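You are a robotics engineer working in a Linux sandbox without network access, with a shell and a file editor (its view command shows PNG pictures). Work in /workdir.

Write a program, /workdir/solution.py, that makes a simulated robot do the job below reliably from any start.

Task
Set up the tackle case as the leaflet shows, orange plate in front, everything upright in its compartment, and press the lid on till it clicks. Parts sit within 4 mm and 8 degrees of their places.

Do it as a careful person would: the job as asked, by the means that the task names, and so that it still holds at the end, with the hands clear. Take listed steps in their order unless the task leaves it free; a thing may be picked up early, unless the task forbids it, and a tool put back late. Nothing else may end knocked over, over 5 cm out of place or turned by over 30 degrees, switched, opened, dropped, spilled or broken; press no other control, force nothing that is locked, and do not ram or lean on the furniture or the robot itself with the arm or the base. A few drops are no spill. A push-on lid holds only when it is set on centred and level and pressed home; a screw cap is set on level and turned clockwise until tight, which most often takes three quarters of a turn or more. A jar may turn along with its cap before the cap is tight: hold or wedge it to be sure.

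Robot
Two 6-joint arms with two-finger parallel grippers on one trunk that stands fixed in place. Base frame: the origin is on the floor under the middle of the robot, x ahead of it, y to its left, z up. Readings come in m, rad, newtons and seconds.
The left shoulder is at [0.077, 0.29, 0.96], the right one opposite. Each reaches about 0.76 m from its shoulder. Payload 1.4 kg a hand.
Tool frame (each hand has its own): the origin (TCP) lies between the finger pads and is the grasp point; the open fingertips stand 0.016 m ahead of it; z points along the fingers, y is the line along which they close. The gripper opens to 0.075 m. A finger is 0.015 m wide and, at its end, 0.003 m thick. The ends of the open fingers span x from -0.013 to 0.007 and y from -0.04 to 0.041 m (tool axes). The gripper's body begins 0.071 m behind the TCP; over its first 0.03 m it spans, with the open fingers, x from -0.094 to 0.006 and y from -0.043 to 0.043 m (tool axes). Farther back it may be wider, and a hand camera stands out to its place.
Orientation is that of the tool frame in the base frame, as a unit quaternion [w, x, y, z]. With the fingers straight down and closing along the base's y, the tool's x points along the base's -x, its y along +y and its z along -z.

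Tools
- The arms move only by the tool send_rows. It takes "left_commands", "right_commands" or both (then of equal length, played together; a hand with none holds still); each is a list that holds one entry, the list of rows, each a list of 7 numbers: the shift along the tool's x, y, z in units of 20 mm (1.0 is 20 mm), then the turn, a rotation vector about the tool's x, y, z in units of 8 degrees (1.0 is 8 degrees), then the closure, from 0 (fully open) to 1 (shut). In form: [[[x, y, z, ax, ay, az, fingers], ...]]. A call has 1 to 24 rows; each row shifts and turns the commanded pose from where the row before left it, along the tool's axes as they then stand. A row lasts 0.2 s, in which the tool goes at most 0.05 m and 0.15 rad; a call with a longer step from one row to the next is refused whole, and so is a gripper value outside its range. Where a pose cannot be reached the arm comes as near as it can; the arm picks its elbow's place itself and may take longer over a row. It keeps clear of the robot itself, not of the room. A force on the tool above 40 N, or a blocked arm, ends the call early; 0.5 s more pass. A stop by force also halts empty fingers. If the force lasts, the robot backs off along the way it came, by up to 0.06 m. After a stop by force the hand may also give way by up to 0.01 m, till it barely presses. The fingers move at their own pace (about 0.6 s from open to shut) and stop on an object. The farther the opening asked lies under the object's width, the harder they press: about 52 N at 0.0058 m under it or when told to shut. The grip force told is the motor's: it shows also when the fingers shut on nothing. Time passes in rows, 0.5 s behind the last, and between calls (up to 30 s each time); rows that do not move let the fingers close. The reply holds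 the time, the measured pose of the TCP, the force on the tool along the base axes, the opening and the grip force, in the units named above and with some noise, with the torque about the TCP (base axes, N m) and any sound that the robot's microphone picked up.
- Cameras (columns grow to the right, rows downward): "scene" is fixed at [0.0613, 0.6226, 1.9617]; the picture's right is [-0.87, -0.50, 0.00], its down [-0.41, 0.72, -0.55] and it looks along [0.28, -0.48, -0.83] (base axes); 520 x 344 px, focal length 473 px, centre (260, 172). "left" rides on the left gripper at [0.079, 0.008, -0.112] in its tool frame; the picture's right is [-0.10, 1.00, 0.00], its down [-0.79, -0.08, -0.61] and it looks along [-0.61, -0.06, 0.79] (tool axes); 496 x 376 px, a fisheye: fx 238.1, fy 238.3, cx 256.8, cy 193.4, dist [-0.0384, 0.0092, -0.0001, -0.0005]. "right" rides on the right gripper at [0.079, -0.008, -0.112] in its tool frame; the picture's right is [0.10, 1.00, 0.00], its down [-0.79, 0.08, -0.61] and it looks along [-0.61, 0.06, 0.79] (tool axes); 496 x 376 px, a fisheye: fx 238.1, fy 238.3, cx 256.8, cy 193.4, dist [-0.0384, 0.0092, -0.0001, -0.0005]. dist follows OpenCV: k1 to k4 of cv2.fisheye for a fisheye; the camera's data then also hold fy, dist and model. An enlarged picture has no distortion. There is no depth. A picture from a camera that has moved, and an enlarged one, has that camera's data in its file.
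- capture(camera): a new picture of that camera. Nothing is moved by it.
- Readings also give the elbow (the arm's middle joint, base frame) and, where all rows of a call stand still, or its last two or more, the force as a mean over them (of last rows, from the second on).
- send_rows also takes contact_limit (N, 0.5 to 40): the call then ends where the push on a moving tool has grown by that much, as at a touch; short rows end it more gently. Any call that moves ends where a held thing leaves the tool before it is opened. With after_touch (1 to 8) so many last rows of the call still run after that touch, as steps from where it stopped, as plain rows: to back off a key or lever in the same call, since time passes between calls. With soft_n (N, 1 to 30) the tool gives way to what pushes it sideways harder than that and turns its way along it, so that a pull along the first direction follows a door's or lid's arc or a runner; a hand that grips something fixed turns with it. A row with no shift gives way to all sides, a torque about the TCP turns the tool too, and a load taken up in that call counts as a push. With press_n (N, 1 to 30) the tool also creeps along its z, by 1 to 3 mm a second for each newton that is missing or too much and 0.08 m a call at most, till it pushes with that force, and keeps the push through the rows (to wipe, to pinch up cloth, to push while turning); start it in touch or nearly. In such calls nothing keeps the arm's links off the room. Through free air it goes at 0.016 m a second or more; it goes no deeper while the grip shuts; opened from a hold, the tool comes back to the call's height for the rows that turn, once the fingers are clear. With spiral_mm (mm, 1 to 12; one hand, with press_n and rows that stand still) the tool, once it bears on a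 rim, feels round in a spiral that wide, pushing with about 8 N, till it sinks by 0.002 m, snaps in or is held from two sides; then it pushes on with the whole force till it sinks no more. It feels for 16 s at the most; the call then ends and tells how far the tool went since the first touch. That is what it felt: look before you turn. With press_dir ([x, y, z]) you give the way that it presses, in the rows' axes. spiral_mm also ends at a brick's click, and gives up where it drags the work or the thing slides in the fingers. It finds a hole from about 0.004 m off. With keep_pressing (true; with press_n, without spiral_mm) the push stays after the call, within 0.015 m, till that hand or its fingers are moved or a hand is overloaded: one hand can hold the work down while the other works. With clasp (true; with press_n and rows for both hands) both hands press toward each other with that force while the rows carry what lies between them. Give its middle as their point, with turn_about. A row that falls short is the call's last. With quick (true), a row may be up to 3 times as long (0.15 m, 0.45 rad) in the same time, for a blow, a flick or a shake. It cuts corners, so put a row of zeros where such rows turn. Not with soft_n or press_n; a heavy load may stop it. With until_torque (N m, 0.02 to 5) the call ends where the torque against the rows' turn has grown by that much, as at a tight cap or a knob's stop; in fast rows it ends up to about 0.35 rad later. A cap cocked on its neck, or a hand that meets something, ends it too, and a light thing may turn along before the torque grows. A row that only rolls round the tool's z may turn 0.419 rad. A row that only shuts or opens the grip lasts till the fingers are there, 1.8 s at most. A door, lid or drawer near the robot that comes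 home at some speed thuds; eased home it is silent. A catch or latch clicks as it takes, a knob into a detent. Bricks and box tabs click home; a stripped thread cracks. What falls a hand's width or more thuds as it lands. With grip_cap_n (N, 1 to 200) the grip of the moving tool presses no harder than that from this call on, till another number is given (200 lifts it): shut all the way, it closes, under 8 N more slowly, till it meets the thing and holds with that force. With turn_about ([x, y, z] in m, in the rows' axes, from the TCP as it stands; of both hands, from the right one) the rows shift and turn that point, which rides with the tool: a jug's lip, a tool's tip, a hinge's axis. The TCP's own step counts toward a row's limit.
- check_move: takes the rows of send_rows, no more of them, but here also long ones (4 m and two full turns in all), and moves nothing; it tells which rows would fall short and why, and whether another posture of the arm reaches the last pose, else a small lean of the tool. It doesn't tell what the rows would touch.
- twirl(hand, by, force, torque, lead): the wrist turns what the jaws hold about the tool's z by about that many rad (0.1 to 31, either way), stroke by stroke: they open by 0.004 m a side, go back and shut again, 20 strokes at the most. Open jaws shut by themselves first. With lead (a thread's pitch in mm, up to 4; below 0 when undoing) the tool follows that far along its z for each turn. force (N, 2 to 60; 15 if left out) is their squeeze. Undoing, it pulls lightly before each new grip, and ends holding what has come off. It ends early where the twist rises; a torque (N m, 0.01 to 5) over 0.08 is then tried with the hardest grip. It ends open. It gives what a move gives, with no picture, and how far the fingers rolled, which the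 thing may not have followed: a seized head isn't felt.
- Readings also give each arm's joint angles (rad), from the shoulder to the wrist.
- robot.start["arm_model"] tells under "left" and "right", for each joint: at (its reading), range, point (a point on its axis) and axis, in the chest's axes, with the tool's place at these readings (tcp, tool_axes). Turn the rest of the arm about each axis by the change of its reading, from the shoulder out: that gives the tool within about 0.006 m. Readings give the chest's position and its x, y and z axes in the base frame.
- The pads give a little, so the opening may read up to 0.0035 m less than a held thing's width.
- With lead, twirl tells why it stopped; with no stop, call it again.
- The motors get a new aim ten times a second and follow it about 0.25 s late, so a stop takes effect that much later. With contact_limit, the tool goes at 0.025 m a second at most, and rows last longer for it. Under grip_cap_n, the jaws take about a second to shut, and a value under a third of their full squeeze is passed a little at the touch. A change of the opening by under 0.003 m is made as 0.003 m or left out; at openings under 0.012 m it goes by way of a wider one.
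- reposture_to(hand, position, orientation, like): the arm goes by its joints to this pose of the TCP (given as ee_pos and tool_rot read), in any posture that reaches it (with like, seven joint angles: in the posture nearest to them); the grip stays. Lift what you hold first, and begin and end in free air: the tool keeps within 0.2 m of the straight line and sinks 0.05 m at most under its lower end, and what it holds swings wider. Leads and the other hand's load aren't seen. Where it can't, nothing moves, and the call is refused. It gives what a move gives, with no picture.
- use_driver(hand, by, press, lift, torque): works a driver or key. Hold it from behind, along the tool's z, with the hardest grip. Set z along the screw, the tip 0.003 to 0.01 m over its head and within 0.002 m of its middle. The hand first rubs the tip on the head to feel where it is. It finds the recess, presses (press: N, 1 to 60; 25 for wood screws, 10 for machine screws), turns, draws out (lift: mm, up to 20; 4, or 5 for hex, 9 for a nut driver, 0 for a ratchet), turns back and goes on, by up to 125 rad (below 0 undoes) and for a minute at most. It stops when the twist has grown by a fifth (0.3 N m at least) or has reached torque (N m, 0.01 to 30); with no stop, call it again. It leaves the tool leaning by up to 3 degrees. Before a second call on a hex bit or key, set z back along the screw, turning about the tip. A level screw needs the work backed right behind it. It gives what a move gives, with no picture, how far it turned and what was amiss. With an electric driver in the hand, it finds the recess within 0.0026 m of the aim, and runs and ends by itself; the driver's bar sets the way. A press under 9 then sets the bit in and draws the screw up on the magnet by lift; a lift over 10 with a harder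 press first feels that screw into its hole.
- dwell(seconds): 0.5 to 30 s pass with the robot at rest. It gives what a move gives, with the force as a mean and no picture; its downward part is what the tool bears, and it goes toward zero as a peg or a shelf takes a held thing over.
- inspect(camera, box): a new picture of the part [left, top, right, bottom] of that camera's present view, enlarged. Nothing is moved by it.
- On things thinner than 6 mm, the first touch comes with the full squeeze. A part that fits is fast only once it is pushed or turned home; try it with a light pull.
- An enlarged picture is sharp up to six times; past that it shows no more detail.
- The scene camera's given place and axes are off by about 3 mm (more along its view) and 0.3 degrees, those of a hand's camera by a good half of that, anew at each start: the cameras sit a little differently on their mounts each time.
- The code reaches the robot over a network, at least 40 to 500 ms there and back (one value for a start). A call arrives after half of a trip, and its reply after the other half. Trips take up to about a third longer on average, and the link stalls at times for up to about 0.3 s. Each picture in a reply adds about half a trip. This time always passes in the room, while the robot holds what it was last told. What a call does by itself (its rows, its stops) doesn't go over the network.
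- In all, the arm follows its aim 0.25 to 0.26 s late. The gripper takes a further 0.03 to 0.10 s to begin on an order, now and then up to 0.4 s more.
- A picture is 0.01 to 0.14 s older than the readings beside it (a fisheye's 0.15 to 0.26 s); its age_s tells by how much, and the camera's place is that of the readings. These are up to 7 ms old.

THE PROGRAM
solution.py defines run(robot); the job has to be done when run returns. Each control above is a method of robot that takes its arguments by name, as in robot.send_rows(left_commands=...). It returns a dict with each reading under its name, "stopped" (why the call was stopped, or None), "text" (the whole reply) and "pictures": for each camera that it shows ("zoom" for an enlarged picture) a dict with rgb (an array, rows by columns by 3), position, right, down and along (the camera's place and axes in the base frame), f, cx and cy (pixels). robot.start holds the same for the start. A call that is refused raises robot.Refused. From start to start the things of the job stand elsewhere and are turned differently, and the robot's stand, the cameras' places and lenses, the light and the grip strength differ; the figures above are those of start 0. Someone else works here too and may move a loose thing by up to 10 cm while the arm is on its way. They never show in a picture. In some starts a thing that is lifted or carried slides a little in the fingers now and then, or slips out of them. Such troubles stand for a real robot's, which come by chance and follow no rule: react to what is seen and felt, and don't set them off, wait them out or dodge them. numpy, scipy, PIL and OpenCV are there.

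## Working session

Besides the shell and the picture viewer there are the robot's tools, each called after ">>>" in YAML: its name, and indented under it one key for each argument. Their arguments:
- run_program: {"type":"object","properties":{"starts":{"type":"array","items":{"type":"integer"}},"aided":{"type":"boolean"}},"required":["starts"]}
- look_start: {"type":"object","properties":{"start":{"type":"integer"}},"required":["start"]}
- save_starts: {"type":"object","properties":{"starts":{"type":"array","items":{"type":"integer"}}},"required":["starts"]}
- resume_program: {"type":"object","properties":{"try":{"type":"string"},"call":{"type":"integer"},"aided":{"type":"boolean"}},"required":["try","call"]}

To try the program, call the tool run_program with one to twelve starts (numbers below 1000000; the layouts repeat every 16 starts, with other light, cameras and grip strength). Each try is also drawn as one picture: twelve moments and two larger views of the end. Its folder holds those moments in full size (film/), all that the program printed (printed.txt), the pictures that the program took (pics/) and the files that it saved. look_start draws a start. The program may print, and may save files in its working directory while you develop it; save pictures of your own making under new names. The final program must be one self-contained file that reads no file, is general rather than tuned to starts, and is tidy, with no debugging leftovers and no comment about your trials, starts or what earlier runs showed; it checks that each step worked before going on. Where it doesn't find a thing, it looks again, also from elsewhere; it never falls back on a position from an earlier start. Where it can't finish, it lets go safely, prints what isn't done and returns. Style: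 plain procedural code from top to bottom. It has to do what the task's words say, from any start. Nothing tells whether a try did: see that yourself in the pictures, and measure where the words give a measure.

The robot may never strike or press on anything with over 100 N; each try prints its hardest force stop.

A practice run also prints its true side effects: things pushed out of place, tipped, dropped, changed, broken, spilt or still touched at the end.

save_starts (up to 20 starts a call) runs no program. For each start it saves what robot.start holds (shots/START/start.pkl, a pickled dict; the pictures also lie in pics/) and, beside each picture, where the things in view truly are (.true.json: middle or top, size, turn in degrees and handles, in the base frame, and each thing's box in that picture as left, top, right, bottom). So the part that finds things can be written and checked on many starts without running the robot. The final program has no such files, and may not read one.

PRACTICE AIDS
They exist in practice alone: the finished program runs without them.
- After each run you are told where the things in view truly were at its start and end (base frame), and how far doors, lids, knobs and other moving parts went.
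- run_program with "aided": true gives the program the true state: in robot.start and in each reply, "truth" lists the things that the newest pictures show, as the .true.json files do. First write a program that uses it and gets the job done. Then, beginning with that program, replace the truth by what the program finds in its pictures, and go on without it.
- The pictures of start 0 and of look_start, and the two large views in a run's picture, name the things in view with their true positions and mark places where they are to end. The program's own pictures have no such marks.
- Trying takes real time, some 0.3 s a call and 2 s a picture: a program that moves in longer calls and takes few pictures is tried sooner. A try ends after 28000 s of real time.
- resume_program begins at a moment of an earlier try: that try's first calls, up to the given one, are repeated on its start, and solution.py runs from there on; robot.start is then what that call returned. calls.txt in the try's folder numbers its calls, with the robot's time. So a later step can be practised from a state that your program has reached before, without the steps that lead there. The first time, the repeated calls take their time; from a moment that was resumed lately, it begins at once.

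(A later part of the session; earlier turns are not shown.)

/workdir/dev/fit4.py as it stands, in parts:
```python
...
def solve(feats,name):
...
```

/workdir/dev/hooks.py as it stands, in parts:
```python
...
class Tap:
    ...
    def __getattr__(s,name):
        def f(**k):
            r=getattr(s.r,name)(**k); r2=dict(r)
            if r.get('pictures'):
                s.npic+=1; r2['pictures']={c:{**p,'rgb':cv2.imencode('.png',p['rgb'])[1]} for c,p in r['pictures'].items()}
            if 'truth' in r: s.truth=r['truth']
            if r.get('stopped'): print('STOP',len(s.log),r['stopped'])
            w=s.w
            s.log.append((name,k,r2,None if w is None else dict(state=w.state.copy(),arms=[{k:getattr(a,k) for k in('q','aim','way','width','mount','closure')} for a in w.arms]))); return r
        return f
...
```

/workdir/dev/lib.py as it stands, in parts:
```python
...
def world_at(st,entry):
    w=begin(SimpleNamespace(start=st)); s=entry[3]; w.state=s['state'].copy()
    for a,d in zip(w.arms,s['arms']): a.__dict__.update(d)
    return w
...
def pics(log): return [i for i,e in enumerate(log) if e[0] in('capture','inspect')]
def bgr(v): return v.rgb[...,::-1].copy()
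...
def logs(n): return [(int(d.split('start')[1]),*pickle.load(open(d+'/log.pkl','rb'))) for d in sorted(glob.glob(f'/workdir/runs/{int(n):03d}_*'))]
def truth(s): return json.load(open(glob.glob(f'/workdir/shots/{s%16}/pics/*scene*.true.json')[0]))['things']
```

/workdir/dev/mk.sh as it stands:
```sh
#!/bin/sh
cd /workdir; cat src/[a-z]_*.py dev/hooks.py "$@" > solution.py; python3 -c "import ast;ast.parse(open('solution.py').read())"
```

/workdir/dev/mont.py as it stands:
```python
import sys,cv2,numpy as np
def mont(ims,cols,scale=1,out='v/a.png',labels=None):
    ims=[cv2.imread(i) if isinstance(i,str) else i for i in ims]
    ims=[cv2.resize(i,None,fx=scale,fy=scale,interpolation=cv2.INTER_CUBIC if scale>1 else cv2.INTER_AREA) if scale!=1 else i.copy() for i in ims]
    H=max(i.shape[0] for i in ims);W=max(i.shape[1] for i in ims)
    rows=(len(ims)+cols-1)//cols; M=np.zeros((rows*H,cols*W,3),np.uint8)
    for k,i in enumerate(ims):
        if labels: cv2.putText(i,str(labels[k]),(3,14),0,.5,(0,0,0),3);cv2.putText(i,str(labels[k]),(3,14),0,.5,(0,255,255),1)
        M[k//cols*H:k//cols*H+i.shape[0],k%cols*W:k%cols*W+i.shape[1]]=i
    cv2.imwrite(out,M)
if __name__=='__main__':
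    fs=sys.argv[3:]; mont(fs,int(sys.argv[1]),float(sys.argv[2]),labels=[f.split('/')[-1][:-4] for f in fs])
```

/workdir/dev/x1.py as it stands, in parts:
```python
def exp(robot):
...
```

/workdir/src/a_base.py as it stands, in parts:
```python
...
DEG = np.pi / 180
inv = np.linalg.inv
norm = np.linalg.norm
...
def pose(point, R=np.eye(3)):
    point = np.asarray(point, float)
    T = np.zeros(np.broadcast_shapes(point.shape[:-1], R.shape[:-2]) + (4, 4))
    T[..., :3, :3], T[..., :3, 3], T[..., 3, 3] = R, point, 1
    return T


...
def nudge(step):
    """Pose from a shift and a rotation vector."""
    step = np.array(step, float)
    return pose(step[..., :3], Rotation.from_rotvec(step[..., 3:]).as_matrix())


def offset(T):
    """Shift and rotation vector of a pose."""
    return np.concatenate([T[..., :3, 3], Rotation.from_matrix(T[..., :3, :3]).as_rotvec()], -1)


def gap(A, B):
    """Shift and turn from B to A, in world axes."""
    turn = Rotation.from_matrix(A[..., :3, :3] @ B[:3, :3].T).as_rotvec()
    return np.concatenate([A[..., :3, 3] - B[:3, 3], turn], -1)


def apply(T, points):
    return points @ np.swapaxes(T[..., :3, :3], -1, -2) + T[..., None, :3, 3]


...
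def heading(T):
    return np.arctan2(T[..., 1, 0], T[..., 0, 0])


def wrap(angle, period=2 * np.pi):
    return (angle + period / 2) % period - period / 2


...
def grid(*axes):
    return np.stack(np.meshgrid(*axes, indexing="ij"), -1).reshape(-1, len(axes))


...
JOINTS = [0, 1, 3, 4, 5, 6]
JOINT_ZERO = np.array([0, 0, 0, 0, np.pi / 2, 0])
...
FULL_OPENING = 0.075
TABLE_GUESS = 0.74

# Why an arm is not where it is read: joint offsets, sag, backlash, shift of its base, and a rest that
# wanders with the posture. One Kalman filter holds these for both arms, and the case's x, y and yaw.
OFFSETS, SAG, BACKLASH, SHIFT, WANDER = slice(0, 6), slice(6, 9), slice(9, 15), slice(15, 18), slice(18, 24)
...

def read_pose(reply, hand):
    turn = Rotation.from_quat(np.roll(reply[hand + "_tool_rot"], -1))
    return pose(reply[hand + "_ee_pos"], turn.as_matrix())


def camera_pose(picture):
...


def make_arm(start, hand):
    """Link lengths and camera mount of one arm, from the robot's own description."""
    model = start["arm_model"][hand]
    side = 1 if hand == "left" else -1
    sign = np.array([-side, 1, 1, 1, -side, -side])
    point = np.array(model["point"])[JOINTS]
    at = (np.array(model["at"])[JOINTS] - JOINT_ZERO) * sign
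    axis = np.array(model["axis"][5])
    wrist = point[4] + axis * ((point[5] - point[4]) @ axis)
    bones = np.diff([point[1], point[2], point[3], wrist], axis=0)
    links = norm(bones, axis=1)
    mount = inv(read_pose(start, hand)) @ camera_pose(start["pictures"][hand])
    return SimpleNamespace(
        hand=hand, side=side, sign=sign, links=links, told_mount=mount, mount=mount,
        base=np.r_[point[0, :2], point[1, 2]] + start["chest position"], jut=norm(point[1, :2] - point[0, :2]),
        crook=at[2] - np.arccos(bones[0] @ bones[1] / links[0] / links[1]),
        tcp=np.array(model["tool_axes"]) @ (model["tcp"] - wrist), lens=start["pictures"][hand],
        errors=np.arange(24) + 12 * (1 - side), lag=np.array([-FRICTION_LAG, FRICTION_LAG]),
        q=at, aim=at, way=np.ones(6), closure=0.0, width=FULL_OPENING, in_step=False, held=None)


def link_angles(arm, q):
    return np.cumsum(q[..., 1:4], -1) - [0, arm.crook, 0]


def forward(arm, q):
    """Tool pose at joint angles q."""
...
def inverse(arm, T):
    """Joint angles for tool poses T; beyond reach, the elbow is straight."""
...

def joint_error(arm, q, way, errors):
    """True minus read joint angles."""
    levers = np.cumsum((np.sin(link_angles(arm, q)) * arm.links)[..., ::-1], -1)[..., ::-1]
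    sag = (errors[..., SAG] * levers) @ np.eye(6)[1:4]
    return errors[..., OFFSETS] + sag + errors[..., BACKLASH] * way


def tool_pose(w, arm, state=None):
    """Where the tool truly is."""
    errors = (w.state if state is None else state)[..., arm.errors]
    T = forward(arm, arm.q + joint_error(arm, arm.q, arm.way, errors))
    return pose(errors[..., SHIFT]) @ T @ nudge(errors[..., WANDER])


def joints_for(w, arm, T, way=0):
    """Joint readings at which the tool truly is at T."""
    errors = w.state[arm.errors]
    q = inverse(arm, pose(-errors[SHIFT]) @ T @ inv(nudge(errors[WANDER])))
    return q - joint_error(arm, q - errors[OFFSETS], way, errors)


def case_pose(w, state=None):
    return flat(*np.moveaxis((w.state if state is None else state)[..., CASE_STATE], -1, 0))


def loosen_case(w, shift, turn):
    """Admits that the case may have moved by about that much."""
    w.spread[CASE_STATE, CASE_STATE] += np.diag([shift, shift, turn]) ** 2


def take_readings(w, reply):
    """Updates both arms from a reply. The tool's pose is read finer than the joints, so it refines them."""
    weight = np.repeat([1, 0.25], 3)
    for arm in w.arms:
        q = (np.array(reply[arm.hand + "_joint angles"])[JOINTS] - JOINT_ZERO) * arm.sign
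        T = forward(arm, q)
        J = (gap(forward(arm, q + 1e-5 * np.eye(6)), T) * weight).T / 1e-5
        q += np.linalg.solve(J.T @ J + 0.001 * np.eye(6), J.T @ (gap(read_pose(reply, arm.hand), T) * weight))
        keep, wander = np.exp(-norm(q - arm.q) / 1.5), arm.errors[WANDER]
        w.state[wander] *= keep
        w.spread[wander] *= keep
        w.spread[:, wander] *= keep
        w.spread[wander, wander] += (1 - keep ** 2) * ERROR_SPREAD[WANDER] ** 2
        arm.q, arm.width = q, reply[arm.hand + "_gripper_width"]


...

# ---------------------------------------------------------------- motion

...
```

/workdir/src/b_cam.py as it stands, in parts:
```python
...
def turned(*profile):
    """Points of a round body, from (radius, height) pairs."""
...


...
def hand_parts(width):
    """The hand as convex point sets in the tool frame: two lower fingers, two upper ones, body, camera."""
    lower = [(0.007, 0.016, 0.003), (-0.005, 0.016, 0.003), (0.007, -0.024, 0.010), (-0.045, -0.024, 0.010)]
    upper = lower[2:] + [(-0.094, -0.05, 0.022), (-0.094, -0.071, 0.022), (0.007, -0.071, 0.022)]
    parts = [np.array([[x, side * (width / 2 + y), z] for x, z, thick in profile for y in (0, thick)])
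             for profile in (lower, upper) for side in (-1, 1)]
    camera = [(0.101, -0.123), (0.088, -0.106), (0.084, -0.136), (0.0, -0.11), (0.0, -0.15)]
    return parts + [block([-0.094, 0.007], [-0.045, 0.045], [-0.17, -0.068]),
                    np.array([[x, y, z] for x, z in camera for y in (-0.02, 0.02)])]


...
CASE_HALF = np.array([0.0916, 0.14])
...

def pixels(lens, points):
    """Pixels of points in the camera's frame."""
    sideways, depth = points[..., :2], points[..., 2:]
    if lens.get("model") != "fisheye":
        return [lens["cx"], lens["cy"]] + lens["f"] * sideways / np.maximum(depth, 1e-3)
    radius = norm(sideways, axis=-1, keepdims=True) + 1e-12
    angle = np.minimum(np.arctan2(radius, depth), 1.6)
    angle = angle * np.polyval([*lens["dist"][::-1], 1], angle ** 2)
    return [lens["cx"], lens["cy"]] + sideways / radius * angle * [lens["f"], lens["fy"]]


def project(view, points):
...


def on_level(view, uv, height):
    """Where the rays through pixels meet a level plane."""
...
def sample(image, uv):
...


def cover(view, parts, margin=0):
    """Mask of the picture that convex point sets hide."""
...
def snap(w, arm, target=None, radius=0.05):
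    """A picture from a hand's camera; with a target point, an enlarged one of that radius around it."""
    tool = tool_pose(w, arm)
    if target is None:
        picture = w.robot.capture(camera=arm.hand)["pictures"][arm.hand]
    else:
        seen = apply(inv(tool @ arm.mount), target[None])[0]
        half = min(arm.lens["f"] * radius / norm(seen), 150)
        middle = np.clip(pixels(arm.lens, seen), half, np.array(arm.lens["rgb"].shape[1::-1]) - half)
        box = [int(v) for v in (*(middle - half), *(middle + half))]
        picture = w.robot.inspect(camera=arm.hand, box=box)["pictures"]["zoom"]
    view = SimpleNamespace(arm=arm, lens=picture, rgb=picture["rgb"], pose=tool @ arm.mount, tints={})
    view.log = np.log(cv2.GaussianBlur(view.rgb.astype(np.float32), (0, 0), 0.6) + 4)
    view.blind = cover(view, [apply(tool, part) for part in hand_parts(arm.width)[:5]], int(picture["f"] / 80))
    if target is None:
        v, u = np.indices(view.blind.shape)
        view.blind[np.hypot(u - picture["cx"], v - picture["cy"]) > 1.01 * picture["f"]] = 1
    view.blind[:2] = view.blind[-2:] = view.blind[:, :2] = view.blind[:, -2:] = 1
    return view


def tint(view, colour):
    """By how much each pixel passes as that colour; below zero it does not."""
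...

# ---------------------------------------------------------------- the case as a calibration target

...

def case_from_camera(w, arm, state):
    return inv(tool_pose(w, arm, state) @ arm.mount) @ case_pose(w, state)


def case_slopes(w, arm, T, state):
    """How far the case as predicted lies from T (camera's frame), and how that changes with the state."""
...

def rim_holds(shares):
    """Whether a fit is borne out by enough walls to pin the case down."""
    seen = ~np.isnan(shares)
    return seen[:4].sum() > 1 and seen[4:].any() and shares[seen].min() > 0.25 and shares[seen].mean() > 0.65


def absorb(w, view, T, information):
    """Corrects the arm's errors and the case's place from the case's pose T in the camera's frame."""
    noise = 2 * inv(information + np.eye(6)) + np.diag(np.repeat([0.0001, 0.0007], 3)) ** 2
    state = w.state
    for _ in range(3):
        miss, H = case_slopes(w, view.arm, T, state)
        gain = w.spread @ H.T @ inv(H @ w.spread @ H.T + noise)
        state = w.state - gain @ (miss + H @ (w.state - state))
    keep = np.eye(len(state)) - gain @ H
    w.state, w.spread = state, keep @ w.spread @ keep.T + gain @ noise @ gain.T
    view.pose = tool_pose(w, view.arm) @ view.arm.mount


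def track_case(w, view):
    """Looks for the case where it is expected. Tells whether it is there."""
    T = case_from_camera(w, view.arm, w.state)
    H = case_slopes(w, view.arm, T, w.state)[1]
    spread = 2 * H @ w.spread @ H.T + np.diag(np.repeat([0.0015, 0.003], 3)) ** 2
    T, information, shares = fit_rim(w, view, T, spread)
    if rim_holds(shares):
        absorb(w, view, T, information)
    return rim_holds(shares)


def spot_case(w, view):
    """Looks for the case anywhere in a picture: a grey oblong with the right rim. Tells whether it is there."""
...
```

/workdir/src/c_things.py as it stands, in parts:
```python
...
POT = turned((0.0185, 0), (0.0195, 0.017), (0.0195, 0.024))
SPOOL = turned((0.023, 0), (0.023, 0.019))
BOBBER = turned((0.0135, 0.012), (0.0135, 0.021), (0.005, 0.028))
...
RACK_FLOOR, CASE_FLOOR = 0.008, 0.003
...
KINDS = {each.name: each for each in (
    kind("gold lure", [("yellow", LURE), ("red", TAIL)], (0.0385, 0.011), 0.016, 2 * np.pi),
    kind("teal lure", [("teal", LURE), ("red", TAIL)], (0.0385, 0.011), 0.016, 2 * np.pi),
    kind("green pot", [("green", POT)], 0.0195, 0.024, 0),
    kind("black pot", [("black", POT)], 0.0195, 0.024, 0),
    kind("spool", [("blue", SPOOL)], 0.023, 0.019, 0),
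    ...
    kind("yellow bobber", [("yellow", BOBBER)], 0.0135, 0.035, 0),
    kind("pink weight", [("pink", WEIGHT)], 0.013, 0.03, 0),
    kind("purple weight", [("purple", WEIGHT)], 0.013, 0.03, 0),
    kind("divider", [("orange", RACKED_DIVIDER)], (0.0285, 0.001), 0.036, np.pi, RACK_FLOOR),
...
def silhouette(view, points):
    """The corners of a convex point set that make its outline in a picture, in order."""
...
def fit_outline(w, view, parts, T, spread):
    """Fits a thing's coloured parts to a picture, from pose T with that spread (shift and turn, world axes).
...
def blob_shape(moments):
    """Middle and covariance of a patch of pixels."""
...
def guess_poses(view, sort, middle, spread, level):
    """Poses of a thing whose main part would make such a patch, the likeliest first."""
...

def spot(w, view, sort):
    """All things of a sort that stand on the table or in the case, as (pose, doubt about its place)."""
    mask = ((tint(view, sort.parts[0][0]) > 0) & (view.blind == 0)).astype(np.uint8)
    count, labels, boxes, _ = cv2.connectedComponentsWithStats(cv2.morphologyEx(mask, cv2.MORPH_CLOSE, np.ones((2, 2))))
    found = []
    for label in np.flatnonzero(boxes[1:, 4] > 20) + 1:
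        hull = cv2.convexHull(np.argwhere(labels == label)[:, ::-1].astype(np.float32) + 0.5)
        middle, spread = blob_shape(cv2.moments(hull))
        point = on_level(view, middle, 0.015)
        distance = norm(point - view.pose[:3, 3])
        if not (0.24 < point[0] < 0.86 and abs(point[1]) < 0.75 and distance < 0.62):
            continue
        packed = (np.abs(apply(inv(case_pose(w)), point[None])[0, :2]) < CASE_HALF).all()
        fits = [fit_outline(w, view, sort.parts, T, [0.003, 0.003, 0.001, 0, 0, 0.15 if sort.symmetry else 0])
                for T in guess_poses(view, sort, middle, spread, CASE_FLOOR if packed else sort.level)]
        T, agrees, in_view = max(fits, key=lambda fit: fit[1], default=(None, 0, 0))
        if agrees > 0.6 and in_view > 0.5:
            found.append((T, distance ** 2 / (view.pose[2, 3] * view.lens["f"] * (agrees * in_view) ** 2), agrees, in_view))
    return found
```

```bash
cd /workdir; python3 - <<'E'
s=open('src/a_base.py').read()
a=s.index('# Why an arm is not'); b=s.index('def read_pose')
s=s[:a]+'''BACKLASH = np.array([0.0027, 0.0002, 0.0009, 0.001, 0.0003, 0.0011])
TYPICAL_SAG = np.array([0.025, 0.019, 0.031])

# Why an arm is not where it is read: joint offsets, sag, the stand of its base, the seat of its camera, and
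# a rest that wanders with the posture. One Kalman filter holds these for both arms, and the case's x, y, yaw.
OFFSETS, SAG, STAND, MOUNT, WANDER = slice(0, 6), slice(6, 9), slice(9, 15), slice(15, 21), slice(21, 27)
ERROR_SPREAD = 0.001 * np.array([9, 11, 9, 45, 22, 40, 8, 8, 8, 14, 3, 1, 3, 9, 0.1,
                                 1.1, 1.1, 2.8, 2.2, 2.2, 2.2, 0.6, 0.6, 0.6, 1.2, 1.2, 1.2])
CASE_STATE = slice(54, 57)


'''+s[b:]
s=s.replace("links=links, told_mount=mount, mount=mount,","links=links, mount=mount,")
s=s.replace("errors=np.arange(24) + 12 * (1 - side)","errors=np.arange(27) + 27 * (side < 0)")
s=s.replace("in_step=False, held=None)","in_step=False, held=None, cast=0)")
a=s.index('def joint_error'); b=s.index('def case_pose')
s=s[:a]+'''def joint_error(arm, q, way, errors):
    """True minus read joint angles, after moving that way."""
    levers = np.sin(link_angles(arm, q)) * (arm.links + [0, 0, 0.056]) @ np.tri(3)
    return errors[..., OFFSETS] + ((TYPICAL_SAG + errors[..., SAG]) * levers) @ np.eye(6)[1:4] - BACKLASH * way


def stand(arm, errors):
    return pose(arm.base) @ nudge(errors[..., STAND]) @ pose(-arm.base)


def tool_pose(w, arm, state=None):
    """Where the tool truly is."""
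    errors = (w.state if state is None else state)[..., arm.errors]
    return stand(arm, errors) @ forward(arm, arm.q + joint_error(arm, arm.q, arm.way, errors)) @ nudge(errors[..., WANDER])


def eye_pose(w, arm, state=None):
    """Where the hand's camera truly is."""
    errors = (w.state if state is None else state)[..., arm.errors]
    return tool_pose(w, arm, state) @ arm.mount @ nudge(errors[..., MOUNT])


def joints_for(w, arm, T, way=0):
    """Joint readings at which the tool truly is at T."""
    errors = w.state[arm.errors]
    q = inverse(arm, inv(stand(arm, errors)) @ T @ inv(nudge(errors[WANDER])))
    return q - joint_error(arm, q - errors[OFFSETS], way, errors)


'''+s[b:]
a=s.index('def take_readings'); b=s.index('# ---------------------------------------------------------------- motion')
s=s[:a]+'''def correct(w, misses, noise):
    """Kalman update that brings misses(state) towards zero; misses takes a stack of states."""
    state = w.state
    for _ in range(3):
        miss, H = slopes(misses, state)
        gain = w.spread @ H.T @ inv(H @ w.spread @ H.T + noise)
        state = w.state - gain @ (miss + H @ (w.state - state))
    keep = np.eye(len(state)) - gain @ H
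    w.state, w.spread = state, keep @ w.spread @ keep.T + gain @ noise @ gain.T


def slopes(function, x):
    values = function(np.vstack([x, x + 1e-6 * np.eye(len(x))]))
    return values[0], (values[1:] - values[0]).T / 1e-6


def note_posture(w, arm, q, tool):
    """Takes joint readings, refined by the finer reading of the tool's pose."""
    miss, J = slopes(lambda q: gap(forward(arm, q), tool) * np.repeat([1, 0.25], 3), q)
    q = q - np.linalg.solve(J.T @ J + 0.0003 * np.eye(6), J.T @ miss)
    keep, wander = np.exp(-norm(q - arm.q) / 1.5), arm.errors[WANDER]
    w.state[wander] *= keep
    w.spread[wander] *= keep
    w.spread[:, wander] *= keep
    w.spread[wander, wander] += (1 - keep ** 2) * ERROR_SPREAD[WANDER] ** 2
    arm.q = q


def take_readings(w, reply):
    for arm in w.arms:
        q = (np.array(reply[arm.hand + "_joint angles"])[JOINTS] - JOINT_ZERO) * arm.sign
        note_posture(w, arm, q, read_pose(reply, arm.hand))
        arm.width = reply[arm.hand + "_gripper_width"]


def begin(robot):
    arms = [make_arm(robot.start, hand) for hand in ("left", "right")]
    w = SimpleNamespace(robot=robot, arms=arms, random=np.random.default_rng(0), things=[], rack=None,
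                        state=np.zeros(57), spread=np.diag(np.r_[ERROR_SPREAD, ERROR_SPREAD, 0.1, 0.1, 1]) ** 2)
    heights = [arm.errors[STAND][2] for arm in arms]
    w.state[heights] = -TABLE_GUESS
    w.spread[np.ix_(heights, heights)] += 0.003 ** 2
    take_readings(w, robot.start)
    return w


'''+s[b:]
s=s.replace("TABLE_GUESS = 0.74\n\n","TABLE_GUESS = 0.74\n")
open('src/a_base.py','w').write(s)

s=open('src/b_cam.py').read()
s=s.replace("lower = [(0.007, 0.016, 0.003), (-0.005, 0.016, 0.003), (0.007, -0.024, 0.010), (-0.045, -0.024, 0.010)]","lower = [(0.006, 0.016, 0.003), (-0.005, 0.016, 0.003), (0.007, -0.024, 0.010), (-0.045, -0.024, 0.010)]")
a=s.index('    tool = tool_pose(w, arm)\n    if target is None'); b=s.index('    if target is None:\n        v, u')
s=s[:a]+'''    if target is None:
        picture = w.robot.capture(camera=arm.hand)["pictures"][arm.hand]
    else:
        seen = apply(inv(eye_pose(w, arm)), target[None])[0]
        half = min(arm.lens["f"] * radius / norm(seen), 150)
        middle = np.clip(pixels(arm.lens, seen), half, np.array(arm.lens["rgb"].shape[1::-1]) - half)
        box = [int(v) for v in (*(middle - half), *(middle + half))]
        picture = w.robot.inspect(camera=arm.hand, box=box)["pictures"]["zoom"]
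    note_posture(w, arm, arm.q, camera_pose(picture) @ inv(arm.mount))
    view = SimpleNamespace(arm=arm, lens=picture, rgb=picture["rgb"], pose=eye_pose(w, arm), tints={})
    view.log = np.log(cv2.GaussianBlur(view.rgb.astype(np.float32), (0, 0), 0.6) + 4) - np.float32(arm.cast)
    hand = [apply(tool_pose(w, arm), part) for part in hand_parts(arm.width)[:5]]
    view.blind = cover(view, hand, int(picture["f"] / 100))
'''+s[b:]
a=s.index('def case_from_camera'); b=s.index('def rim_holds')
s=s[:a]+'''def case_misses(w, arm, T):
    """How far the case lies from pose T in the camera's frame, as a function of the filter's state."""
    return lambda state: offset(inv(eye_pose(w, arm, state) @ T) @ case_pose(w, state))


'''+s[b:]
a=s.index('    noise = 2 * inv(information'); b=s.index('def track_case')
s=s[:a]+'''    noise = 1.5 * inv(information + np.eye(6)) + np.diag(np.repeat([0.0001, 0.0003], 3)) ** 2
    correct(w, case_misses(w, view.arm, T), noise)
    view.pose = eye_pose(w, view.arm)


'''+s[b:]
s=s.replace('''    T = case_from_camera(w, view.arm, w.state)
    H = case_slopes(w, view.arm, T, w.state)[1]
''','''    T = inv(view.pose) @ case_pose(w)
    H = slopes(case_misses(w, view.arm, T), w.state)[1]
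''')
s=s.replace('''# ---------------------------------------------------------------- the case as''','''def balance(w, arm):
    """Finds a camera's colour cast from the wooden table under it."""
    view = snap(w, arm)
    uv = project(view, grid(np.arange(0.38, 0.75, 0.01), np.arange(-0.55, 0.55, 0.01), [0]))[:, None]
    colours = sample(view.log, uv)[sample(view.blind, uv) == 0]
    arm.cast = np.median(colours[colours[:, 0] - colours[:, 2] > 0.3], 0) - WOOD


def seat_camera(w, arm, views):
    """Finds how the camera sits on the hand, from where the open fingertips show in several pictures."""
    light = np.exp(np.median([view.log[..., 0] for view in views], 0))
    tips = np.array([[0.0052, side * (arm.width / 2 + 0.0018), 0.015] for side in (-1, 1)])
    found = []
    for u, v in pixels(arm.lens, apply(inv(arm.mount), tips)).astype(int) - 12:
        window = light[v:v + 24, u:u + 24]
        dark, bright = np.percentile(window, 5), np.median(window[:4])
        finger = np.clip(2 * (bright - window) / max(bright - dark, 1) - 0.5, 0, 1)
        labels = ndimage.label(finger > 0.1)[0]
        finger *= labels == labels[-1, finger[-1].argmax()]
        rows = finger.sum(1) + 1e-6
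        tip = finger * np.clip((14 - np.cumsum(rows)) / rows + 1, 0, 1)[:, None] + 1e-9
        found.append(np.array(ndimage.center_of_mass(tip))[::-1] + [u + 0.5, v + 0.5])

    def misses(state):
        seen = apply(inv(arm.mount @ nudge(state[:, arm.errors[MOUNT]])), tips)
        return (pixels(arm.lens, seen) - found).reshape(-1, 4)

    if np.abs(misses(w.state[None])).max() < 9:
        correct(w, misses, 0.3 ** 2 * np.eye(4))


# ---------------------------------------------------------------- the case as''')
s=s.replace('''def pixels(lens''','''WOOD = np.array([5.13, 4.92, 4.57])


def pixels(lens''')
open('src/b_cam.py','w').write(s)

s=open('src/c_things.py').read()
s=s.replace("SPOOL = turned((0.023, 0), (0.023, 0.019))","SPOOL = turned((0.023, 0.017), (0.023, 0.019))")
a=s.index('def spot(w')
s=s[:a]+'''def filled(view, parts, T):
    """The least share of a part's visible inside that has the part's colour."""
    shares = []
    for colour, shape in parts:
        ring = project(view, silhouette(view, apply(T, shape)))
        uv = np.linspace(ring, ring.mean(0), 6)[1:-1].astype(np.float32)
        seen = sample(view.blind, uv) == 0
        shares.append(np.mean(sample(tint(view, colour), uv)[seen] > 0) if seen.any() else 0.5)
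    return min(shares[0], 0.4 + min(shares))


def in_case(w, T, margin=0.0):
    return bool((np.abs((inv(case_pose(w)) @ T)[:2, 3]) < CASE_HALF + margin).all())


def spot(w, view, sort):
    """Sightings of things of a sort that stand on the table or in the case."""
    colour = sort.parts[0][0]
    mask = ((tint(view, colour) > 0) & (view.blind == 0)).astype(np.uint8)
    _, labels, boxes, _ = cv2.connectedComponentsWithStats(mask)
    found = []
    for label in np.flatnonzero(boxes[1:, 4] > 20) + 1:
        hull = cv2.convexHull(np.argwhere(labels == label)[:, ::-1].astype(np.float32) + 0.5)
        middle, spread = blob_shape(cv2.moments(hull))
        point = on_level(view, middle, 0.015)
        distance = norm(point - view.pose[:3, 3])
        if not (0.24 < point[0] < 0.86 and abs(point[1]) < 0.75 and distance < 2.6 * view.pose[2, 3] + 0.05):
            continue
        if colour == "orange" and in_case(w, pose(point), 0.025):
            continue
        for T in guess_poses(view, sort, middle, spread, CASE_FLOOR if in_case(w, pose(point)) else sort.level):
            T, agrees, in_view = fit_outline(w, view, sort.parts, T, [0.003, 0.003, 0.001, 0, 0, 0.15 * (sort.symmetry > 0)])
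            fill = filled(view, sort.parts, T)
            if agrees > 0.6 and in_view > 0.45 and fill > 0.55:
                doubt = distance ** 2 / (view.pose[2, 3] * view.lens["f"] * (agrees * in_view) ** 2)
                found.append(SimpleNamespace(sort=sort, pose=T, doubt=doubt, merit=agrees * fill * len(sort.parts), dbg=(agrees, in_view, fill)))
    return found


def spot_all(w, view):
    """Sightings of all sorts; of those that share a place, the best one."""
    kept = []
    for seen in sorted((seen for sort in KINDS.values() for seen in spot(w, view, sort)), key=lambda s: -s.merit):
        if all(norm(gap(seen.pose, other.pose)[:2]) > 0.02 for other in kept):
            kept.append(seen)
    return kept


'''
open('src/c_things.py','w').write(s)
s=open('dev/lib.py').read()
s=s.replace("w.state=s['state'].copy()\n    for a,d in zip(w.arms,s['arms']): a.__dict__.update(d)","w.state=s['state'].copy() if len(s['state'])==57 else w.state\n    for a,d in zip(w.arms,s['arms']): a.__dict__.update(d)\n    if 'spread' in s: w.spread=s['spread'].astype(float)")
s+='''
def replay(w,entry):
    """view of a logged picture inside an existing world w"""
    p=dict(list(entry[2]['pictures'].values())[0]); p['rgb']=cv2.imdecode(p['rgb'],1); h=int(entry[1]['camera']=='right'); arm=w.arms[h]; d=entry[3]['arms'][h]
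    note_posture(w,arm,d['q'],forward(arm,d['q'])); arm.way=d['way']; arm.width=d['width']
    w.robot=SimpleNamespace(capture=lambda **k:{'pictures':{arm.hand:p}},inspect=lambda **k:{'pictures':{'zoom':p}})
    return snap(w,arm,None if entry[0]=='capture' else np.array([.5,0,0]))
'''
open('dev/lib.py','w').write(s)
s=open('dev/hooks.py').read()
s=s.replace("'mount','closure')}","'cast','closure')}").replace("dict(state=w.state.copy(),","dict(state=w.state.copy(),**({'spread':w.spread.copy()} if r.get('pictures') else {}),")
open('dev/hooks.py','w').write(s)
E
cat > dev/d1.py <<'E'
from lib import *
NM={'gold jigging lure':'gold lure','teal jigging lure':'teal lure','green bait pot':'green pot','black bait pot':'black pot','blue line spool':'spool','pink depth weight':'pink weight'}
allinn=[];bad=[];ims=[];E={}
for s,st,log in logs(14):
    w=begin(SimpleNamespace(start=st)); w.state[CASE_STATE]=[.55,-.05,0]; T=truth(s); seen=[]; 
    for a in w.arms[::-1]:
        idx=[i for i in pics(log) if log[i][0]=='capture' and log[i][1]['camera']==a.hand]; vs=[]; inn=[]
        replay(w,log[idx[0]]); balance(w,a)
        for k,i in enumerate(idx):
            v=replay(w,log[i]); T0=tool_pose(w,a); C0=case_pose(w); ok=spot_case(w,v) if k==0 else track_case(w,v); vs.append(v); inn.append(norm((inv(C0)@T0-inv(case_pose(w))@tool_pose(w,a))[:3,3])*1000 if ok else np.nan)
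            if k==3: seat_camera(w,a,vs)
            if k>=4 or k==0: seen.append(i)
        allinn.append(inn)
    D=np.array(T[0]['centre'][:2])-w.state[CASE_STATE][:2]; got=np.zeros(len(T),int); extra=[]
    for i in seen:
        v=replay(w,log[i]); im=bgr(v); wrong=0
        for x in spot_all(w,v):
            d=[norm(x.pose[:2,3]+D-t['centre'][:2]) if NM.get(t['name'],t['name'])==x.sort.name else 9 for t in T]; k=np.argmin(d)
            if d[k]<.015: got[k]+=1; E.setdefault(x.sort.name,[]).append([d[k]*1000,*x.dbg,wrap(heading(x.pose)/DEG-T[k]['yaw']-90*(x.sort.name=='divider'),x.sort.symmetry/DEG or 1e-9)])
            else:
                extra.append(x)
                if x.sort.name not in('lid','purple weight'): wrong=1; print('  false',s,i,x.sort.name,x.pose[:2,3],np.round(x.dbg,2))
        if wrong: ims.append(im)
    print(s,got[1:],[(n,np.round([x.pose[:2,3] for x in extra if x.sort.name==n],2).tolist()) for n in('lid','purple weight')])
print(np.sqrt(np.nanmean(np.array(allinn)**2,0)))
for n,e in E.items(): e=np.array(e); print(n,len(e),e.mean(0).round(2),e.std(0).round(2))
if ims: mont(ims[:9],3)
E
time python3 dev/d1.py
```

```text
  false 32 5 pink weight [0.625 0.091] [1. 1. 1.]
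  false 32 5 spool [ 0.401 -0.163] [1.   0.55 0.92]
  false 32 14 red bobber [ 0.316 -0.165] [1. 1. 1.]
  false 32 14 pink weight [0.628 0.093] [1. 1. 1.]
  false 32 14 spool [ 0.404 -0.163] [1.   1.   0.91]
  false 32 16 pink weight [0.625 0.089] [1.   0.85 1.  ]
  false 32 16 spool [ 0.403 -0.163] [1.   1.   0.92]
  false 32 18 pink weight [0.626 0.09 ] [1.  0.8 1. ]
  false 32 18 divider [ 0.353 -0.335] [1. 1. 1.]
  false 32 18 divider [ 0.355 -0.513] [1. 1. 1.]
  false 32 18 divider [ 0.354 -0.477] [0.96 1.   0.96]
  false 32 18 divider [ 0.351 -0.44 ] [0.95 1.   0.96]
  false 32 18 divider [ 0.352 -0.371] [0.84 1.   0.96]
  false 32 21 divider [ 0.633 -0.467] [0.75 1.   1.  ]
32 [0 0 0 0 0 0 4 6 5 6 4 6 3 8 3] [('lid', [[0.63, -0.5], [0.64, -0.5], [0.65, -0.51]]), ('purple weight', [[0.58, 0.35], [0.58, 0.35], [0.58, 0.35], [0.58, 0.35]])]
  false 33 14 divider [ 0.544 -0.28 ] [0.61 1.   1.  ]
  false 33 31 divider [ 0.56  -0.253] [0.8  0.75 0.91]
  false 33 33 divider [ 0.555 -0.265] [0.88 1.   0.96]
33 [2 2 1 1 0 1 4 3 5 4 6 5 5 3 6] [('lid', [[0.56, -0.3], [0.57, -0.31], [0.57, -0.3], [0.58, -0.31]]), ('purple weight', [[0.44, 0.26], [0.44, 0.26], [0.44, 0.26], [0.44, 0.26]])]
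  false 34 5 spool [0.592 0.344] [0.85 1.   1.  ]
  false 34 14 pink weight [0.766 0.237] [1.   0.57 0.87]
  false 34 16 divider [ 0.387 -0.22 ] [0.65 0.74 0.86]
  false 34 18 divider [ 0.372 -0.293] [0.97 1.   1.  ]
  false 34 18 divider [ 0.371 -0.328] [0.97 1.   1.  ]
  false 34 18 divider [ 0.37  -0.364] [0.85 1.   1.  ]
  false 34 18 spool [0.594 0.343] [0.7  1.   0.75]
  false 34 21 divider [ 0.574 -0.333] [0.73 1.   1.  ]
  false 34 31 divider [ 0.584 -0.326] [0.91 0.87 1.  ]
  false 34 33 divider [ 0.571 -0.325] [0.76 1.   1.  ]
34 [2 2 1 1 0 0 4 2 4 4 8 5 7 7 3] [('lid', [[0.58, -0.37], [0.58, -0.37], [0.58, -0.36], [0.59, -0.36], [0.59, -0.37], [0.6, -0.37], [0.6, -0.38]]), ('purple weight', [[0.45, 0.12], [0.45, 0.12], [0.45, 0.14], [0.45, 0.13], [0.45, 0.14], [0.45, 0.13]])]
  false 35 5 gold lure [ 0.407 -0.075] [0.83 0.88 0.88]
  false 35 5 teal lure [0.351 0.111] [0.63 0.84 0.85]
  false 35 5 black pot [0.314 0.184] [1. 1. 1.]
  false 35 5 yellow bobber [0.519 0.126] [1. 1. 1.]
  false 35 5 spool [0.555 0.253] [0.78 1.   1.  ]
  false 35 5 green pot [0.428 0.009] [0.67 1.   1.  ]
  false 35 14 gold lure [ 0.41  -0.075] [0.74 0.86 0.9 ]
  false 35 14 yellow bobber [0.522 0.127] [1.   0.68 1.  ]
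  false 35 14 pink weight [0.711 0.176] [1. 1. 1.]
  false 35 14 spool [ 0.416 -0.175] [1.   1.   0.92]
  false 35 14 black pot [0.316 0.187] [0.65 1.   1.  ]
  false 35 14 green pot [0.431 0.009] [0.64 1.   1.  ]
  false 35 14 divider [ 0.547 -0.425] [0.62 0.73 1.  ]
  false 35 14 red bobber [0.624 0.089] [0.65 1.   0.92]
  false 35 16 yellow bobber [0.519 0.13 ] [1. 1. 1.]
  false 35 16 spool [ 0.415 -0.174] [1.   1.   0.94]
  false 35 18 pink weight [0.71  0.176] [1.   1.   0.99]
  false 35 18 yellow bobber [0.52  0.128] [0.95 1.   1.  ]
  false 35 18 divider [ 0.55  -0.454] [0.86 1.   1.  ]
  false 35 18 spool [ 0.416 -0.174] [0.83 1.   1.  ]
  false 35 21 divider [ 0.541 -0.424] [0.71 1.   1.  ]
  false 35 33 yellow bobber [ 0.378 -0.047] [0.65 1.   0.8 ]
35 [1 1 0 1 1 1 3 1 3 4 3 2 3 4 5] [('lid', [[0.57, -0.45], [0.57, -0.45], [0.55, -0.46]]), ('purple weight', [[0.35, 0.24], [0.35, 0.24]])]
  false 36 14 yellow bobber [0.67  0.239] [0.96 0.56 0.98]
  false 36 14 divider [ 0.623 -0.295] [0.85 1.   1.  ]
  false 36 16 divider [ 0.626 -0.319] [0.71 1.   1.  ]
  false 36 18 divider [ 0.621 -0.322] [0.94 0.74 1.  ]
  false 36 21 divider [ 0.623 -0.301] [0.88 0.77 0.82]
  false 36 31 divider [ 0.627 -0.277] [1.   1.   0.92]
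  false 36 33 divider [ 0.625 -0.282] [0.93 1.   0.92]
36 [5 3 3 3 1 2 2 2 3 2 7 6 0 5 6] [('lid', [[0.47, -0.39], [0.64, -0.31], [0.65, -0.31], [0.47, -0.3], [0.64, -0.33], [0.64, -0.32], [0.66, -0.33]]), ('purple weight', [[0.45, 0.12], [0.45, 0.12], [0.45, 0.13], [0.45, 0.13]])]
  false 37 16 pink weight [0.591 0.18 ] [1.   0.67 0.93]
  false 37 18 divider [ 0.35  -0.443] [0.92 1.   0.92]
  false 37 18 divider [ 0.351 -0.337] [0.9  1.   0.92]
  false 37 18 divider [ 0.349 -0.372] [0.7 1.  1. ]
  false 37 21 divider [ 0.567 -0.513] [0.92 1.   0.96]
  false 37 31 yellow bobber [0.693 0.207] [0.62 0.75 0.68]
37 [2 0 0 0 0 1 1 3 5 5 4 4 3 6 6] [('lid', [[0.57, -0.55], [0.58, -0.56]]), ('purple weight', [[0.47, 0.16], [0.48, 0.17], [0.47, 0.17], [0.48, 0.17], [0.48, 0.17]])]
  false 38 5 yellow bobber [0.576 0.323] [0.74 1.   0.96]
  false 38 16 yellow bobber [0.575 0.309] [0.79 0.85 0.95]
  false 38 21 divider [ 0.588 -0.536] [0.74 1.   0.92]
  false 38 33 yellow bobber [0.576 0.336] [0.65 1.   1.  ]
38 [1 0 0 1 1 1 2 6 1 5 3 6 3 6 6] [('lid', [[0.6, -0.58]]), ('purple weight', [[0.35, 0.27]])]
  false 39 5 divider [ 0.744 -0.262] [0.85 1.   1.  ]
  false 39 14 divider [ 0.74  -0.264] [0.84 1.   1.  ]
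  false 39 16 divider [ 0.745 -0.284] [0.86 1.   1.  ]
  false 39 18 divider [ 0.74  -0.287] [0.93 0.7  1.  ]
  false 39 29 divider [ 0.74  -0.257] [0.74 1.   1.  ]
  false 39 31 divider [ 0.742 -0.249] [0.8  1.   0.92]
39 [5 3 2 3 4 4 4 2 6 7 6 7 8 8 5] [('lid', [[0.5, -0.12], [0.77, -0.27], [0.5, -0.1], [0.49, -0.06], [0.5, -0.25], [0.5, -0.18], [0.78, -0.28], [0.5, -0.14], [0.49, -0.13], [0.78, -0.29], [0.5, -0.1], [0.47, -0.27], [0.77, -0.29]]), ('purple weight', [[0.48, 0.3], [0.48, 0.3], [0.48, 0.31], [0.48, 0.31], [0.48, 0.31]])]
  false 40 5 yellow bobber [0.423 0.376] [1. 1. 1.]
  false 40 5 green pot [0.416 0.082] [0.64 1.   1.  ]
  false 40 5 black pot [0.5   0.408] [0.6  1.   0.95]
  false 40 14 yellow bobber [0.425 0.376] [1. 1. 1.]
  false 40 14 divider [ 0.416 -0.327] [0.99 1.   1.  ]
  false 40 14 divider [ 0.414 -0.256] [0.99 1.   1.  ]
  false 40 14 divider [ 0.414 -0.22 ] [1.   1.   0.96]
  false 40 18 divider [ 0.409 -0.367] [0.82 1.   0.88]
  false 40 18 divider [ 0.595 -0.311] [0.61 1.   0.92]
  false 40 21 gold lure [0.713 0.476] [1.   0.46 0.9 ]
  false 40 21 divider [ 0.602 -0.308] [0.78 1.   1.  ]
  false 40 21 yellow bobber [0.714 0.452] [0.62 1.   1.  ]
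  false 40 31 divider [ 0.606 -0.299] [0.8  1.   0.96]
  false 40 33 divider [ 0.6   -0.297] [0.85 1.   0.96]
40 [2 2 3 1 0 0 2 1 3 3 7 3 6 3 4] [('lid', [[0.62, -0.31], [0.62, -0.31], [0.61, -0.31], [0.62, -0.31], [0.62, -0.34], [0.62, -0.34], [0.63, -0.35]]), ('purple weight', [[0.43, 0.15], [0.43, 0.15], [0.43, 0.14], [0.43, 0.14], [0.43, 0.14]])]
  false 41 5 yellow bobber [0.719 0.223] [0.66 0.79 0.92]
  false 41 5 divider [ 0.65  -0.391] [0.6 1.  1. ]
  false 41 14 divider [ 0.648 -0.393] [0.62 1.   1.  ]
  false 41 21 divider [ 0.653 -0.394] [0.82 1.   1.  ]
  false 41 31 divider [ 0.659 -0.387] [0.74 1.   1.  ]
41 [3 3 2 1 0 0 3 3 2 5 5 7 5 6 7] [('lid', [[0.67, -0.41], [0.68, -0.41], [0.67, -0.4], [0.68, -0.4], [0.68, -0.43], [0.68, -0.44]]), ('purple weight', [[0.39, 0.24], [0.39, 0.24], [0.4, 0.23], [0.4, 0.23]])]
  false 42 5 black pot [0.379 0.081] [1. 1. 1.]
  false 42 5 yellow bobber [0.448 0.251] [1. 1. 1.]
  false 42 5 pink weight [0.582 0.26 ] [1. 1. 1.]
  false 42 5 spool [ 0.401 -0.012] [1.   1.   0.91]
  false 42 5 spool [0.502 0.351] [0.8 1.  1. ]
  false 42 5 red bobber [0.5   0.192] [0.82 1.   0.97]
  false 42 5 green pot [0.38  0.182] [0.67 1.   1.  ]
  false 42 5 divider [ 0.465 -0.026] [0.69 1.   0.92]
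  false 42 5 divider [ 0.717 -0.38 ] [0.65 1.   0.96]
  false 42 14 black pot [0.38  0.081] [1. 1. 1.]
  false 42 14 yellow bobber [0.45  0.251] [1. 1. 1.]
  false 42 14 divider [ 0.376 -0.285] [0.99 1.   1.  ]
  false 42 14 divider [ 0.373 -0.249] [0.99 1.   1.  ]
  false 42 14 divider [ 0.379 -0.321] [0.99 0.96 1.  ]
  false 42 14 divider [ 0.37  -0.213] [0.96 1.   1.  ]
  false 42 14 spool [ 0.402 -0.012] [1.   1.   0.94]
  false 42 14 divider [ 0.367 -0.178] [0.9 1.  1. ]
  false 42 14 green pot [0.382 0.182] [0.66 1.   1.  ]
  false 42 14 divider [ 0.712 -0.381] [0.68 1.   0.96]
  false 42 14 yellow bobber [0.437 0.392] [0.61 1.   0.84]
  false 42 16 red bobber [0.497 0.193] [1.   0.53 1.  ]
  false 42 16 pink weight [0.581 0.259] [1. 1. 1.]
  false 42 16 divider [ 0.369 -0.179] [1.   0.67 1.  ]
  false 42 16 divider [ 0.465 -0.037] [0.66 1.   0.71]
  false 42 18 black pot [0.379 0.08 ] [1. 1. 1.]
  false 42 18 spool [ 0.402 -0.012] [1. 1. 1.]
  false 42 18 pink weight [0.582 0.26 ] [1. 1. 1.]
  false 42 18 divider [ 0.376 -0.324] [1. 1. 1.]
  false 42 18 divider [ 0.374 -0.288] [0.99 1.   1.  ]
  false 42 18 divider [ 0.371 -0.216] [0.99 1.   1.  ]
  false 42 18 divider [ 0.369 -0.18 ] [0.99 1.   1.  ]
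  false 42 18 divider [ 0.372 -0.252] [0.99 1.   1.  ]
  false 42 18 divider [ 0.377 -0.36 ] [0.89 1.   0.96]
  false 42 18 red bobber [0.5   0.193] [0.83 1.   0.86]
  false 42 18 divider [ 0.715 -0.392] [0.72 1.   0.96]
  false 42 31 divider [ 0.749 -0.363] [0.86 1.   0.92]
42 [0 0 0 0 0 0 2 2 3 3 4 3 4 3 3] [('lid', [[0.74, -0.4], [0.75, -0.4], [0.74, -0.39], [0.75, -0.39], [0.78, -0.41]]), ('purple weight', [[0.4, 0.26], [0.4, 0.26], [0.43, 0.27], [0.43, 0.27], [0.43, 0.27]])]
  false 43 18 divider [ 0.528 -0.456] [0.86 1.   1.  ]
  false 43 21 divider [ 0.539 -0.435] [0.74 1.   0.92]
43 [0 1 1 1 1 1 4 1 4 3 3 5 5 5 6] [('lid', [[0.54, -0.46], [0.55, -0.46], [0.55, -0.48]]), ('purple weight', [[0.45, 0.14], [0.45, 0.14], [0.45, 0.14], [0.45, 0.14]])]
[65.585  3.134  1.818  1.259  0.941  1.319  0.548]
teal lure 32 [6.07 0.69 0.76 0.88 0.33] [3.36 0.07 0.11 0.11 2.71]
gold lure 35 [ 4.55  0.78  0.77  0.86 -0.43] [3.01 0.08 0.08 0.11 2.26]
black pot 59 [4.81 0.89 0.92 0.99 0.  ] [3.74 0.14 0.16 0.04 0.  ]
yellow bobber 64 [5.04 1.   0.97 1.   0.  ] [3.52 0.01 0.09 0.   0.  ]
spool 111 [5.13 0.9  0.94 0.96 0.  ] [4.06 0.12 0.12 0.05 0.  ]
green pot 44 [5.33 0.72 0.94 1.   0.  ] [3.41 0.1  0.13 0.01 0.  ]
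red bobber 52 [ 6.31  0.91  0.98  0.99 -0.  ] [3.59 0.12 0.07 0.03 0.  ]
pink weight 60 [ 6.08  0.97  0.98  0.99 -0.  ] [3.87 0.04 0.08 0.03 0.  ]
divider 85 [ 8.32  0.94  0.97  0.99 -0.45] [4.12 0.08 0.08 0.04 0.88]
real	0m32.734s
user	0m44.220s
sys	0m0.587s
```

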